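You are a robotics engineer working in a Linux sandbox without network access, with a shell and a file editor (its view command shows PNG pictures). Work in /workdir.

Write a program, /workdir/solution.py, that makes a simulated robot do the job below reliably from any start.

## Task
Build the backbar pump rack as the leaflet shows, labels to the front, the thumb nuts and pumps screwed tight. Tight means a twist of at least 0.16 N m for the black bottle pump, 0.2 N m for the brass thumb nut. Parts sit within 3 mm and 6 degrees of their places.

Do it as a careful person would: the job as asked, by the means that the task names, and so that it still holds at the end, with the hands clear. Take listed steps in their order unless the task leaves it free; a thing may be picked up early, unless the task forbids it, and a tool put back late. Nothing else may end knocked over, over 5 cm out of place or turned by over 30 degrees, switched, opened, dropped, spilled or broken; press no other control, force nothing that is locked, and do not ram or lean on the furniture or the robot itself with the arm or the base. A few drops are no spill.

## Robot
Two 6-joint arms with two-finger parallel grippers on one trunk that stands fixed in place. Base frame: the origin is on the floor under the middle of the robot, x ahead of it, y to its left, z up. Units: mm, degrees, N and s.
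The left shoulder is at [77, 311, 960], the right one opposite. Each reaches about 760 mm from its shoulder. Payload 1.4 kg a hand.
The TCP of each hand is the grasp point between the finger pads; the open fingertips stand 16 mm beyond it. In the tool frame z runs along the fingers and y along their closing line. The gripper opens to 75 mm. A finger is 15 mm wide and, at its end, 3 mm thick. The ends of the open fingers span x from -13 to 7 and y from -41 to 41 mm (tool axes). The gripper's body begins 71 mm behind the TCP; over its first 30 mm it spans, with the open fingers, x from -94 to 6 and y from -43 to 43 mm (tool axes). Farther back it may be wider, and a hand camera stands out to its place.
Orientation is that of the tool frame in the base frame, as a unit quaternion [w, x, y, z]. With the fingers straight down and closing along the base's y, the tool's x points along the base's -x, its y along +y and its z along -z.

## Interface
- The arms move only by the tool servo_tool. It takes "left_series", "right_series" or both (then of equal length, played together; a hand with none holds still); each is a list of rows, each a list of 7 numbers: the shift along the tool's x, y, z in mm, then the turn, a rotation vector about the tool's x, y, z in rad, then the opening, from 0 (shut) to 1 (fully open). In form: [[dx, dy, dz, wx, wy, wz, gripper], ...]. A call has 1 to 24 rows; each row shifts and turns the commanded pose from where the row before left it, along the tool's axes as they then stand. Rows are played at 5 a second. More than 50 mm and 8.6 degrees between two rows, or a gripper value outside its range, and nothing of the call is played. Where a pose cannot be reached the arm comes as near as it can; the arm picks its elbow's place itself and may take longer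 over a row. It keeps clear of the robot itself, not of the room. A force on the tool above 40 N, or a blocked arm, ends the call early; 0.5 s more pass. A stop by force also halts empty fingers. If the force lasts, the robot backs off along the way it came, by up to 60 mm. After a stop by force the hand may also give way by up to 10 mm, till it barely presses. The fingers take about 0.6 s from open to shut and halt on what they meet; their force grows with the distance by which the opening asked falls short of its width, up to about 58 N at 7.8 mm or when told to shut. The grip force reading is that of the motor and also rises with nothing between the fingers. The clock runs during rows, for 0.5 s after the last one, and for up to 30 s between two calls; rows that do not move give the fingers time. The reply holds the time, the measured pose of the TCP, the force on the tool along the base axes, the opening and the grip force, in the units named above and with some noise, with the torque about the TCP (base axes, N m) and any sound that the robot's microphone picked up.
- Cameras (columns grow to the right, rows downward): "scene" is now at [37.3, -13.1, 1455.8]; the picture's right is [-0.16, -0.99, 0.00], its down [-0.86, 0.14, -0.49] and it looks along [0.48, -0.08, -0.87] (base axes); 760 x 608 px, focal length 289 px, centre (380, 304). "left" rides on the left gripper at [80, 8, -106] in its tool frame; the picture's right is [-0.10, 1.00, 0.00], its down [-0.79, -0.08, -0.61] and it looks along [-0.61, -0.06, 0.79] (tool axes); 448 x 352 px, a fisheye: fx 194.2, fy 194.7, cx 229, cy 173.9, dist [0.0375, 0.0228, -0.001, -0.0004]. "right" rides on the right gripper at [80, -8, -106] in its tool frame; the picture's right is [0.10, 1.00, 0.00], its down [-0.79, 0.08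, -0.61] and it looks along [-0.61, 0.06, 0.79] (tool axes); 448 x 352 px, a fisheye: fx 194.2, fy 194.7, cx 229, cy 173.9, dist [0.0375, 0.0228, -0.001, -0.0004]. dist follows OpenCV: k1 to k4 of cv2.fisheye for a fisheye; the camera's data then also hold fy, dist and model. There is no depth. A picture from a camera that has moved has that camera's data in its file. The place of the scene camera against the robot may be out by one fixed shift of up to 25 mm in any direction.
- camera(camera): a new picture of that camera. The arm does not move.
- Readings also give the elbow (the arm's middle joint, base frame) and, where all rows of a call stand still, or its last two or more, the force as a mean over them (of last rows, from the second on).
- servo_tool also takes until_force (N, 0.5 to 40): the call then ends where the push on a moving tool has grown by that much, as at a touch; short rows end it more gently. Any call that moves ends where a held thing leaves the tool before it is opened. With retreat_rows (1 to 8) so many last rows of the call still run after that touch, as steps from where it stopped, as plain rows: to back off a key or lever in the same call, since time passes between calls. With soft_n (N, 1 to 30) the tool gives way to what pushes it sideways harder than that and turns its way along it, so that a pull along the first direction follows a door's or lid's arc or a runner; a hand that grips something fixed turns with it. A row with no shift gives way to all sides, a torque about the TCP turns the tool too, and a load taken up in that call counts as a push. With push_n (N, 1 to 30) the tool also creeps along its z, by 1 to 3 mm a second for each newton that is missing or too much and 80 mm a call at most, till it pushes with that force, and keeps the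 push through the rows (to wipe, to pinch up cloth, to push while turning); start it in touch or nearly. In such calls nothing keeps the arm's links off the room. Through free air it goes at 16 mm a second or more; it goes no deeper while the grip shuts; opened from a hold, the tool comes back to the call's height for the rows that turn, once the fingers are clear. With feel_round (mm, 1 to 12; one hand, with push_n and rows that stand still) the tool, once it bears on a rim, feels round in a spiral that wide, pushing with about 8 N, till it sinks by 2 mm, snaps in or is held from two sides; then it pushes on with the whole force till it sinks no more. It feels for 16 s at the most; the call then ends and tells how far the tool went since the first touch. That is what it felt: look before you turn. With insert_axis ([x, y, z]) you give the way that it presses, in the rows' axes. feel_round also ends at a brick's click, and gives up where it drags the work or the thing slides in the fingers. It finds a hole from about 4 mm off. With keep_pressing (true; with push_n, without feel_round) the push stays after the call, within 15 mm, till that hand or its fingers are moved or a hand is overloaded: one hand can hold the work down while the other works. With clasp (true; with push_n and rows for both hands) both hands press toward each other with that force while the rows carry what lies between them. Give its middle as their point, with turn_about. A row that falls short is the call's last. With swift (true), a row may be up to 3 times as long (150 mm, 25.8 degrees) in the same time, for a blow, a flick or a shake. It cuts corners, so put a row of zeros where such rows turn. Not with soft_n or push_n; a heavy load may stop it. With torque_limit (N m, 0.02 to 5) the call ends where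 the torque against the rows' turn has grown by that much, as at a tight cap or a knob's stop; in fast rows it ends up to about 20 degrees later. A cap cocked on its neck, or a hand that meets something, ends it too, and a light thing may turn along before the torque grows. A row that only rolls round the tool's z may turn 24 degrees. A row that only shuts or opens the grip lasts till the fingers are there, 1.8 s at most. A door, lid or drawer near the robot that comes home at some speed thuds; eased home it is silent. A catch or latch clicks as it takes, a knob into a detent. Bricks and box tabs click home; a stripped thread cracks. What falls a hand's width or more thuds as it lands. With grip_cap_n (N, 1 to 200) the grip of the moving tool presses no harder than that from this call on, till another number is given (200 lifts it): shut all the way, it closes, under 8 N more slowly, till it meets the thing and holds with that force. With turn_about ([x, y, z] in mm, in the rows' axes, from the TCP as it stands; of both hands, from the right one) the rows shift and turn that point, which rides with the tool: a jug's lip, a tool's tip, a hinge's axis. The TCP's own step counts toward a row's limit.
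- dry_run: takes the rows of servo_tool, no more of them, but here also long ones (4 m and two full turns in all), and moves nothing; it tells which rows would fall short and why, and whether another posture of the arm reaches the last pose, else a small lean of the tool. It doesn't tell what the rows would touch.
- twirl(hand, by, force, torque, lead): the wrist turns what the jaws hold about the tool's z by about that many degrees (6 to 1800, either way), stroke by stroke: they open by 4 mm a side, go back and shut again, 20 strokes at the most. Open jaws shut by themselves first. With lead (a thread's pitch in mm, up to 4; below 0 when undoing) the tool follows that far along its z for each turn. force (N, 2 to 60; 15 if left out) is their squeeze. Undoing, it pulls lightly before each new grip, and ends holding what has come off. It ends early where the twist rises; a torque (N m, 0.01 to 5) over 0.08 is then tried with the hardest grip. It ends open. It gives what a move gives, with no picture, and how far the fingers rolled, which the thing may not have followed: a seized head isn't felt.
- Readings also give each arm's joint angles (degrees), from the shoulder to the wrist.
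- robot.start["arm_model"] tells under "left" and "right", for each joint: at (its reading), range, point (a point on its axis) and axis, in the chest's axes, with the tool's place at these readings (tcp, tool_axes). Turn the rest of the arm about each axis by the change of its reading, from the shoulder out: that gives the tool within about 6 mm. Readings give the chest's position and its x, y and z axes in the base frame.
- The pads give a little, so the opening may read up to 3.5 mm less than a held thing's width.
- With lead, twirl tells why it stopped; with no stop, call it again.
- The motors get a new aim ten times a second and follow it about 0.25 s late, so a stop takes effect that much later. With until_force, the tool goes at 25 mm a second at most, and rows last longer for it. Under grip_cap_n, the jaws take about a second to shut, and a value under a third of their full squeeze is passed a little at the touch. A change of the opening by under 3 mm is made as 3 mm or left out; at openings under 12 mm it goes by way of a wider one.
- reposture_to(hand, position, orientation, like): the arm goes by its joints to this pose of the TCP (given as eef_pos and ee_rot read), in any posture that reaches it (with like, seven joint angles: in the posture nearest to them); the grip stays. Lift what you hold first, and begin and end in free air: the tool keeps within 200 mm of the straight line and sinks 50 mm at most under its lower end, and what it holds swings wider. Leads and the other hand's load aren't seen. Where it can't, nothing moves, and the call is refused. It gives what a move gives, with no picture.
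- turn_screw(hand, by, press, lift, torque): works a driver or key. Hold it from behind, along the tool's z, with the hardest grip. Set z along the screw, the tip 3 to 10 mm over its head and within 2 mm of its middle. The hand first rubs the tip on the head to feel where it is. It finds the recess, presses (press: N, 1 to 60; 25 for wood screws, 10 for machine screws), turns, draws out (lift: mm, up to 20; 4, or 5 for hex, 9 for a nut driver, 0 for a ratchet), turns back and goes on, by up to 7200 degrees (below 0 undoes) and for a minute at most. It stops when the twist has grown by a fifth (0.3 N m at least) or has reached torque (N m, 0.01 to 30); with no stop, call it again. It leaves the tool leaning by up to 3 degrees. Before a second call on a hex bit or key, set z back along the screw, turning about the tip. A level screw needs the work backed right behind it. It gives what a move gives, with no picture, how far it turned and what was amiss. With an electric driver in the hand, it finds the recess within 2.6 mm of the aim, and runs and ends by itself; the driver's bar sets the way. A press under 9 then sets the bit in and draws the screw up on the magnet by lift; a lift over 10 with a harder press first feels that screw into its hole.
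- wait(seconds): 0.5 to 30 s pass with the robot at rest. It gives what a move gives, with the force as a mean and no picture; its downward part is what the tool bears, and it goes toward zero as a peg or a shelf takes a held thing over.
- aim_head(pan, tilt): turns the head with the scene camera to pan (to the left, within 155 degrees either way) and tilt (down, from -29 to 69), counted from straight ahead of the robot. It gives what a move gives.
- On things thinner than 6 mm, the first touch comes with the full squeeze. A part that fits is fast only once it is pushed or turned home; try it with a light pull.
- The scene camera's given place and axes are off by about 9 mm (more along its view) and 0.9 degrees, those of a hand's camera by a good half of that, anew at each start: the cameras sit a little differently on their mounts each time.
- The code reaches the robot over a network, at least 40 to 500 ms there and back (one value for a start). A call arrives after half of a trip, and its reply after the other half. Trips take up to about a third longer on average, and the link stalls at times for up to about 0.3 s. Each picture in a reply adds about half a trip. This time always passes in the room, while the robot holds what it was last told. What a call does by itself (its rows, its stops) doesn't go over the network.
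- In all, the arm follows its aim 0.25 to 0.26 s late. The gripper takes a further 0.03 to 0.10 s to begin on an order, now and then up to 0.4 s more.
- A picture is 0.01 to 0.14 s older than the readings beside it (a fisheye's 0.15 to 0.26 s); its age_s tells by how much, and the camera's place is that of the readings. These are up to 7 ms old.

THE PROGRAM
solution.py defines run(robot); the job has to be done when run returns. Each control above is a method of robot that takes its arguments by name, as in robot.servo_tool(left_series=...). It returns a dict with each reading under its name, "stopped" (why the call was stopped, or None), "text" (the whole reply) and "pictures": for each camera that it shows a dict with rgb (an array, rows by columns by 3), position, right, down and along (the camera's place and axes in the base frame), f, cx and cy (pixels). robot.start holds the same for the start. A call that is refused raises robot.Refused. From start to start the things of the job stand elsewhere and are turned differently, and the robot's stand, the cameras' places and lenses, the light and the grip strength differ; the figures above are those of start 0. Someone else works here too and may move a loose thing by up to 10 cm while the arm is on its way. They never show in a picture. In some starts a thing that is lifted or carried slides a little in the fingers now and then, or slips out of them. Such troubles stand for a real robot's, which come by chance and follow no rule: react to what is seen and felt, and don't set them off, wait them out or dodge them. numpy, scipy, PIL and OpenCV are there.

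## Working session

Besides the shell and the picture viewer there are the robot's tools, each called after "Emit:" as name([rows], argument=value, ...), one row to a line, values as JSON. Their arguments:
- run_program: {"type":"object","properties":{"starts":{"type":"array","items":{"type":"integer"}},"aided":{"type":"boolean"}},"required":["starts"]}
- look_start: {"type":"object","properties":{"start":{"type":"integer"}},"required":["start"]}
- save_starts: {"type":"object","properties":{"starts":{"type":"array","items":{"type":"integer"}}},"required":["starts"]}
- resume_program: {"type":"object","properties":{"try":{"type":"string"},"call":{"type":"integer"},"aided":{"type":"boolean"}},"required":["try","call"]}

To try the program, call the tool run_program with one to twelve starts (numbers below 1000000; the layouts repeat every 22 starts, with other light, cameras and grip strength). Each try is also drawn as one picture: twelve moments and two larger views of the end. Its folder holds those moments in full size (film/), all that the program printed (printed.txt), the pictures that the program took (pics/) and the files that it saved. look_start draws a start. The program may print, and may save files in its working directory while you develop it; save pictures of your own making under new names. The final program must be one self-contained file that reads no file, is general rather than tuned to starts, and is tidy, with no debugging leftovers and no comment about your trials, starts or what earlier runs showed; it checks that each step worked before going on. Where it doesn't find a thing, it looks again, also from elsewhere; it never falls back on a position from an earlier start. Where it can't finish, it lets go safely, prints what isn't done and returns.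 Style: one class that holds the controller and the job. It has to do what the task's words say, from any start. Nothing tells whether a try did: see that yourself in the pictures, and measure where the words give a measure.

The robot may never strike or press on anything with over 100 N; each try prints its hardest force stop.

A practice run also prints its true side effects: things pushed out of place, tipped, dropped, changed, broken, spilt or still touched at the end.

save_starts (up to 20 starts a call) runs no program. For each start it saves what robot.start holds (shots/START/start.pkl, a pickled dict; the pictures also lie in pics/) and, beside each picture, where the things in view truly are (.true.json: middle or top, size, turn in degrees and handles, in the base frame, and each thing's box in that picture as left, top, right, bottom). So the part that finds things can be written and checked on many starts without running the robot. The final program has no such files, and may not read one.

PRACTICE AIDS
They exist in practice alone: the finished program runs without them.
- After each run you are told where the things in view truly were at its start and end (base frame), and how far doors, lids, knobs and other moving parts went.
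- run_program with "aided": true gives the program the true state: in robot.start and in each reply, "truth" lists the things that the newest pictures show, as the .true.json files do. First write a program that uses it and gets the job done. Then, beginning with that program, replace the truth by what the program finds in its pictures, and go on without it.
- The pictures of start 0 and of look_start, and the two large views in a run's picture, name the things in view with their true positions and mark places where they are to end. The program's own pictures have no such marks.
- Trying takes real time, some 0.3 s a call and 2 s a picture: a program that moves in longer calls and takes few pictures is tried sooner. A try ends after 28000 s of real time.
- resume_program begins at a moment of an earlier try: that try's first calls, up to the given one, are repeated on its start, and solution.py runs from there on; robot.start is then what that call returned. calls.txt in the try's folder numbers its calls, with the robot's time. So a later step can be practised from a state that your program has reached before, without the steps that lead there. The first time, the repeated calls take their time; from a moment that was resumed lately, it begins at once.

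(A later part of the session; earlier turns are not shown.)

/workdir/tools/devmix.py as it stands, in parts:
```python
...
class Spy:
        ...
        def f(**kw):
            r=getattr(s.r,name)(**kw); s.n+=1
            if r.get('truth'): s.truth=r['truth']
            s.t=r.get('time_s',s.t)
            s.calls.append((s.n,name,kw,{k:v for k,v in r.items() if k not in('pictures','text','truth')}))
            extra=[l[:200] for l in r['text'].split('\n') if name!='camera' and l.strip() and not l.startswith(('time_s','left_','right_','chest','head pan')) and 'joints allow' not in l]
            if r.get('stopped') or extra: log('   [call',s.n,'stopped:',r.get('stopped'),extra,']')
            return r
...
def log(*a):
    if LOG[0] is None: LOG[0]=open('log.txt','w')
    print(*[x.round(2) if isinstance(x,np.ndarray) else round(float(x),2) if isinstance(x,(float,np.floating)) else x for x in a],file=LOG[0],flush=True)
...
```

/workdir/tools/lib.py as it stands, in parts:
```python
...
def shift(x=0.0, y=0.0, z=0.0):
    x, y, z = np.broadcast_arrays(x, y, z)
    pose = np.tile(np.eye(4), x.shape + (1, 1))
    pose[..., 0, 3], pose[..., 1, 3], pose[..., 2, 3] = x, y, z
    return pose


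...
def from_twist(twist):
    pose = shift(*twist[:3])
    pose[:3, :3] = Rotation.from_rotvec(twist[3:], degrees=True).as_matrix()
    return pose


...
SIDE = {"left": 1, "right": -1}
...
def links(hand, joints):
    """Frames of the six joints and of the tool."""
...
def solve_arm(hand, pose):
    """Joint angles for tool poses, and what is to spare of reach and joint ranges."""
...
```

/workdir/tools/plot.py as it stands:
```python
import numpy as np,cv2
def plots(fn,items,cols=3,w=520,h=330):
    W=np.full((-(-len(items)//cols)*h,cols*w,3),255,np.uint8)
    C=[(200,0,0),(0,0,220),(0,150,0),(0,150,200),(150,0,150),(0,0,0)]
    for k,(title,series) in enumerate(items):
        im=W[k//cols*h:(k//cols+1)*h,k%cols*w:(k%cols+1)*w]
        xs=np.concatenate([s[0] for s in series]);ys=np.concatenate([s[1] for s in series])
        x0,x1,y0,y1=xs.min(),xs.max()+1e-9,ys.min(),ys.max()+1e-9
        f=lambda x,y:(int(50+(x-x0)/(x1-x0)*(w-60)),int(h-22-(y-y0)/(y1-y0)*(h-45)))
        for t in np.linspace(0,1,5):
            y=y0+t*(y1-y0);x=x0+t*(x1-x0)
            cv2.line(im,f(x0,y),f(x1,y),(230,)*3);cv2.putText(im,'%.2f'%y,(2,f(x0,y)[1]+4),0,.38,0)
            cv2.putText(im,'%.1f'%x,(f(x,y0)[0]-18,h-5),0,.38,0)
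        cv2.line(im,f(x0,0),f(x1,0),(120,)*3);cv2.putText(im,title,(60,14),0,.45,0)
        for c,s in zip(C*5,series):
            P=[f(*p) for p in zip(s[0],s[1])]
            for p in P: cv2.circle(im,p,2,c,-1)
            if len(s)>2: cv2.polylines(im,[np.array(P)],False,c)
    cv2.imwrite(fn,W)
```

```bash
cd /workdir/tools && cat > fr10.py <<'E'
import pickle,sys,glob
from lib import *
from plot import plots
np.set_printoptions(precision=2,suppress=True,linewidth=200,floatmode='fixed',sign=' ')
def tw(r): return from_twist(np.r_[r[:3],np.degrees(r[3:6])])
def data(run):
    L=pickle.load(open(run+'/log.pkl','rb'));A={};D={d[0]:d for d in L['drives']};out=[]
    for n,name,kw,r in L['calls']:
        if name=='reposture_to':
            p=shift(*kw['position']);p[:3,:3]=Rotation.from_quat(kw['orientation'],scalar_first=True).as_matrix();A[kw['hand']]=p
        for h in SIDE:
            if name=='servo_tool' and h in A and f'{h}_series' in kw:
                for w in np.array(kw[f'{h}_series']): A[h]=A[h]@tw(np.r_[w[:3].round(1),w[3:6].round(4)])
                if r['stopped']:
                    p=shift(*r[f'{h}_eef_pos']);p[:3,:3]=Rotation.from_quat(r[f'{h}_ee_rot'],scalar_first=True).as_matrix();A[h]=p
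                if n in D and D[n][6] and len(D[n][8])>4:
                    d=D[n];q=d[2];out.append((n,h,q,solve_arm(h,A[h])[0]-q,d[8],d[10],solve_arm(h,A[h])[1]))
    return out
if __name__=='__main__':
  R={r[-2:].strip('t'):data(r) for r in sorted(glob.glob('/workdir/runs/027*'))}
  for j in range(6):
    print('joint',j+1)
    for k,out in R.items():
        if k=='3': out=[o for o in out if o[0]<180]
        if k=='2': out=[o for o in out if o[0]<70 or 185<o[0]<240]
        s=''
        for h in SIDE:
          for load in (0,1):
            for sg in (1,-1):
                t=[o[3][j] for o in out if o[1]==h and ('bottle' in (o[5] or ''))==load and sg*(o[4][-1,j]-o[4][-3,j])>.25 and sg*(o[4][-1,j]-o[4][-5,j])>.9]
                if len(t)>2: s+='%s%s%s %5.2f(%.2f,%d) '%(h[0],'B' if load else '','+' if sg>0 else '-',np.median(t),np.std(t),len(t))
        print('  ',k.ljust(2),s)
E
python3 fr10.py
```

```text
joint 1
   1  l+  0.27(0.11,26) l- -0.29(0.27,6) r+  0.30(0.65,11) r- -0.05(0.44,37) 
   18 l+  0.38(0.12,4) l- -0.34(0.26,3) r+  0.17(0.21,12) r- -0.38(0.24,8) 
   2  l+  0.26(0.06,6) l- -0.16(0.18,4) r+  0.23(0.15,6) r- -0.27(0.11,4) 
   3  l+  0.31(0.21,6) l- -0.23(0.29,7) r+  0.26(0.14,9) r- -0.24(0.10,5) 
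   4  l+  0.13(0.14,5) l- -0.17(0.13,4) r+  0.29(0.11,15) r- -0.32(0.22,7) 
   7  l+  0.28(0.09,8) l- -0.25(0.10,5) r+  0.30(0.13,11) r- -0.29(0.14,8) 
joint 2
   1  l+  0.97(0.33,33) l- -0.97(0.36,9) r+  0.45(0.80,51) r- -1.11(0.63,10) 
   18 l+  0.63(0.26,6) l- -0.79(0.28,3) r+  0.74(0.23,42) r- -0.71(0.23,12) 
   2  l+  0.71(0.21,12) l- -0.74(0.23,5) lB+  0.70(0.20,5) r+  0.76(0.20,5) 
   3  l+  0.65(0.37,14) l- -1.02(0.30,7) lB+  0.88(0.24,5) r+  0.62(0.26,12) r- -0.64(0.08,3) 
   4  l+  0.70(0.16,13) l- -0.58(0.25,5) r+  0.74(0.19,35) r- -1.08(0.35,12) 
   7  l+  0.75(0.23,23) l- -0.84(0.27,7) r+  0.81(0.22,13) r- -0.91(0.17,5) 
joint 3
   1  l+  0.49(0.47,22) l- -0.61(0.62,30) lB+  0.11(0.33,12) r+ -0.09(0.67,65) r- -0.66(0.58,43) 
   18 l+  0.74(0.36,4) l- -0.81(0.54,5) r+  0.12(0.26,22) r- -1.03(0.45,12) 
   2  l+  0.49(0.22,13) l- -0.63(0.19,6) lB+  0.08(0.24,11) r+  0.58(0.20,4) r- -0.65(0.19,5) 
   3  l+  0.45(0.47,15) l- -0.72(0.54,9) lB+  0.07(0.32,15) r+  0.65(0.32,6) r- -0.53(0.60,8) 
   4  l+  0.47(0.20,9) l- -0.66(0.21,7) r+  0.49(0.25,15) r- -0.83(0.43,14) 
   7  l+  0.53(0.39,9) l- -0.76(0.31,10) r+  0.39(0.29,13) r- -0.39(0.39,11) 
joint 4
   1  l+  0.62(0.42,31) l- -0.59(0.41,22) lB- -0.67(0.29,12) r+  0.73(0.83,44) r-  0.04(1.02,78) 
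   18 l+  0.64(0.17,4) l- -1.08(0.43,5) r+  0.78(0.28,15) r- -0.55(0.37,46) 
   2  l+  0.75(0.08,5) l- -0.50(0.58,19) lB- -0.33(0.43,11) r+  0.57(0.12,4) r- -0.42(0.23,5) 
   3  l+  0.61(0.41,10) l- -0.21(0.30,13) lB- -0.39(0.44,15) r+  0.71(0.28,6) r- -0.88(0.54,8) 
   4  l+  0.41(0.12,6) l- -0.62(0.35,13) r+  0.56(0.33,14) r- -0.62(0.35,32) 
   7  l+  0.73(0.22,9) l- -0.87(0.28,21) r+  0.42(0.19,9) r- -0.62(0.36,18) 
joint 5
   1  l+  0.49(0.13,25) l- -0.49(0.15,6) r+  0.68(0.34,10) r- -0.24(0.34,38) 
   18 l+  0.46(0.07,3) l- -0.49(0.14,5) r+  0.44(0.21,12) r- -0.53(0.22,8) 
   2  l+  0.80(0.13,6) l- -0.63(0.21,5) r+  0.52(0.13,4) r- -0.64(0.12,5) 
   3  l+  0.53(0.18,6) l- -0.40(0.11,6) r+  0.63(0.07,5) r- -0.47(0.14,7) 
   4  l+  0.67(0.21,4) l- -0.62(0.17,6) r+  0.47(0.14,13) r- -0.74(0.13,9) 
   7  l+  0.67(0.09,6) l- -0.52(0.13,8) r+  0.56(0.14,8) r- -0.50(0.14,10) 
joint 6
   1  l+  0.34(0.23,29) l- -0.44(0.21,7) r+  0.25(0.62,10) r- -0.16(0.54,41) 
   18 l+  0.47(0.36,5) l- -0.35(0.15,5) r+  0.39(0.23,13) r- -0.41(0.17,9) 
   2  l+  0.46(0.19,8) l- -0.43(0.09,6) r+  0.30(0.12,4) r- -0.47(0.14,5) 
   3  l+  0.39(0.21,8) l- -0.43(0.12,7) r+  0.47(0.16,6) r- -0.46(0.19,7) 
   4  l+  0.45(0.22,6) l- -0.57(0.16,6) r+  0.51(0.15,11) r- -0.40(0.18,13) 
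   7  l+  0.36(0.19,8) l- -0.48(0.15,9) r+  0.45(0.17,8) r- -0.33(0.18,12) 
```

```bash
cd /workdir/tools && python3 - <<'E'
import pickle
from lib import *
np.set_printoptions(precision=1,suppress=True,linewidth=200,floatmode='fixed',sign=' ')
L=pickle.load(open('/workdir/runs/027_start3/log.pkl','rb'))
for n,hand,read,trail,run,side,free,band,path,joints,held in L['drives']:
    if 183<=n<=186 or 226<=n<=232: print(n,hand,'read',read,'trail',trail,'zeros',joints-read,'path max',path.max(0),'min',path.min(0))
    if n==185: print(path[14:22]-(joints-read)); print([ (l[:3,3]).round() for l in links('left',path[18]-(joints-read))])
E
grep -E "call (185|229)" ../runs/027_start3/log.txt; grep sweep ../runs/027_start*/log.txt; python3 - <<'E'
import pickle
S=pickle.load(open('/workdir/shots/0/start.pkl','rb'));print([j['range'] for j in S['arm_model']['left']['joints']] if 'joints' in S['arm_model']['left'] else S['arm_model']['left'])
E
```

```text
183 left read [ 54.7  66.1  48.6  35.8  58.1 -44.4] trail [ 0.1  0.7 -0.3  0.3  0.4  0.0] zeros [ 0.1  0.6  0.6  0.0  1.7  2.4] path max [54.2 66.1 88.4 79.3 88.9 -1.5] min [-58.1   0.0  50.3  36.1  58.9 -43.3]
185 left read [  69.7   68.9   41.0   44.6  118.1   43.2] trail [ 0.7  0.8  0.1 -0.0  2.3  3.2] zeros [ 0.1  0.6  0.6 -0.1  1.4  2.4] path max [  70.4   69.6   46.8   43.4  120.9   48.6] min [ 54.8  65.3  42.2  39.4  59.8 -42.0]
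[]
   [call 185 stopped: None ["left hand out of reach, approached as far as the arm can: row 19 (row 19: the arm would meet the robot's body; short by 1.0 mm and 3.0 degrees)"] ]
   [call 229 stopped: None ["left hand out of reach, approached as far as the arm can: row 13 (row 13: the arm can't take that pose from this posture; short by 9.0 mm and 7.0 degrees)"] ]
../runs/027_start1/log.txt:293 584 sweep left 19 45.0 25.0
../runs/027_start1/log.txt:394 865 sweep right 19 82.5 25.0
../runs/027_start3/log.txt:228 532 sweep left 19 52.5 30.0
{'at': [-31.86, 4.73, 0.0, 94.88, 80.24, 90.61, -31.51], 'range': [[-148.0, 173.0], [-88.0, 118.0], [0.0, 0.0], [2.0, 175.0], [-88.0, 88.0], [2.0, 178.0], [-118.0, 118.0]], 'point': [[60.0, 300.0, -40.9], [77.0, 310.5, 0.0], [77.0, 310.5, 0.0], [95.5, 322.0, 263.1], [309.2, 454.8, 281.4], [342.9, 475.8, 207.5], [309.2, 455.3, 172.1]], 'axis': [[0.0, 0.0, -1.0], [-0.5278, 0.8494, 0.0], [0.0, 0.0, 0.0], [-0.5278, 0.8494, 0.0], [-0.5278, 0.8494, 0.0], [0.8494, 0.5278, 0.0026], [0.0033, -0.0104, 0.9999]], 'slides': [False, False, False, False, False, False, False], 'tcp': [264.8, 456.4, 41.2], 'tool_axes': [[-1.0, -0.0061, 0.0033], [-0.006, 0.9999, 0.0104], [-0.0033, 0.0104, -0.9999]]}Traceback (most recent call last):
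  File "<stdin>", line 7, in <module>
IndexError: index 18 is out of bounds for axis 0 with size 11
```

```bash
cd /workdir && ls && wc -l src/*.py tools/*.py && cat build.sh
```

```text
__pycache__
build.sh
mk.sh
pics
runs
shots
solution.py
src
start0
tools
v
   167 src/10_geometry.py
   157 src/20_camera.py
   240 src/30_shapes.py
   221 src/40_fitting.py
    74 src/45_grips.py
   309 src/50_control.py
   109 src/60_survey.py
   328 src/70_handling.py
    87 tools/ba.py
    19 tools/c1.py
    14 tools/c2.py
    29 tools/c3.py
    17 tools/c4.py
    14 tools/c5.py
    26 tools/cam.py
     6 tools/crop.py
    34 tools/dev.py
    92 tools/devmix.py
    67 tools/dims.py
    39 tools/ex1.py
    23 tools/ex10.py
    26 tools/ex11.py
    13 tools/ex12.py
     9 tools/ex13.py
    20 tools/ex14.py
    20 tools/ex15.py
    12 tools/ex16.py
    19 tools/ex17.py
    17 tools/ex18.py
    19 tools/ex19.py
    23 tools/ex2.py
    23 tools/ex3.py
    31 tools/ex4.py
    20 tools/ex5.py
    13 tools/ex6.py
    13 tools/ex7.py
    12 tools/ex8.py
    16 tools/ex9.py
    12 tools/exc.py
    46 tools/f_all.py
    27 tools/f_dims.py
    46 tools/f_fing.py
    96 tools/f_parts.py
    10 tools/fr1.py
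    32 tools/fr10.py
    11 tools/fr2.py
     9 tools/fr3.py
    18 tools/fr4.py
    24 tools/fr5.py
    11 tools/fr6.py
    18 tools/fr7.py
     9 tools/fr8.py
    13 tools/fr9.py
    35 tools/full1.py
    24 tools/k2.py
    42 tools/kfit.py
    50 tools/kin.py
    19 tools/kin0.py
    15 tools/lay.py
  1605 tools/lib.py
     9 tools/load.py
    10 tools/o1.py
    11 tools/o2.py
    11 tools/o3.py
    93 tools/old_shapes.py
    39 tools/p1.py
    16 tools/p2.py
     8 tools/p3.py
    19 tools/plot.py
     8 tools/recal.py
     4 tools/s1.py
    24 tools/s2.py
    43 tools/s3.py
    29 tools/s4.py
    16 tools/s5.py
    19 tools/s6.py
    22 tools/s7.py
    15 tools/sheet.py
    44 tools/show.py
     9 tools/t.py
     9 tools/t2.py
    10 tools/t3.py
    12 tools/t4.py
    17 tools/t5.py
  5047 total
#!/bin/bash
# build.sh            -> final solution.py ;  build.sh exp.py -> dev version with job(d)
cd /workdir
if [ $# -eq 0 ]; then cat src/*.py > solution.py; else cat src/*.py tools/devmix.py "$@" > solution.py; fi
cat src/*.py > tools/lib.py
python3 -m py_compile solution.py
```

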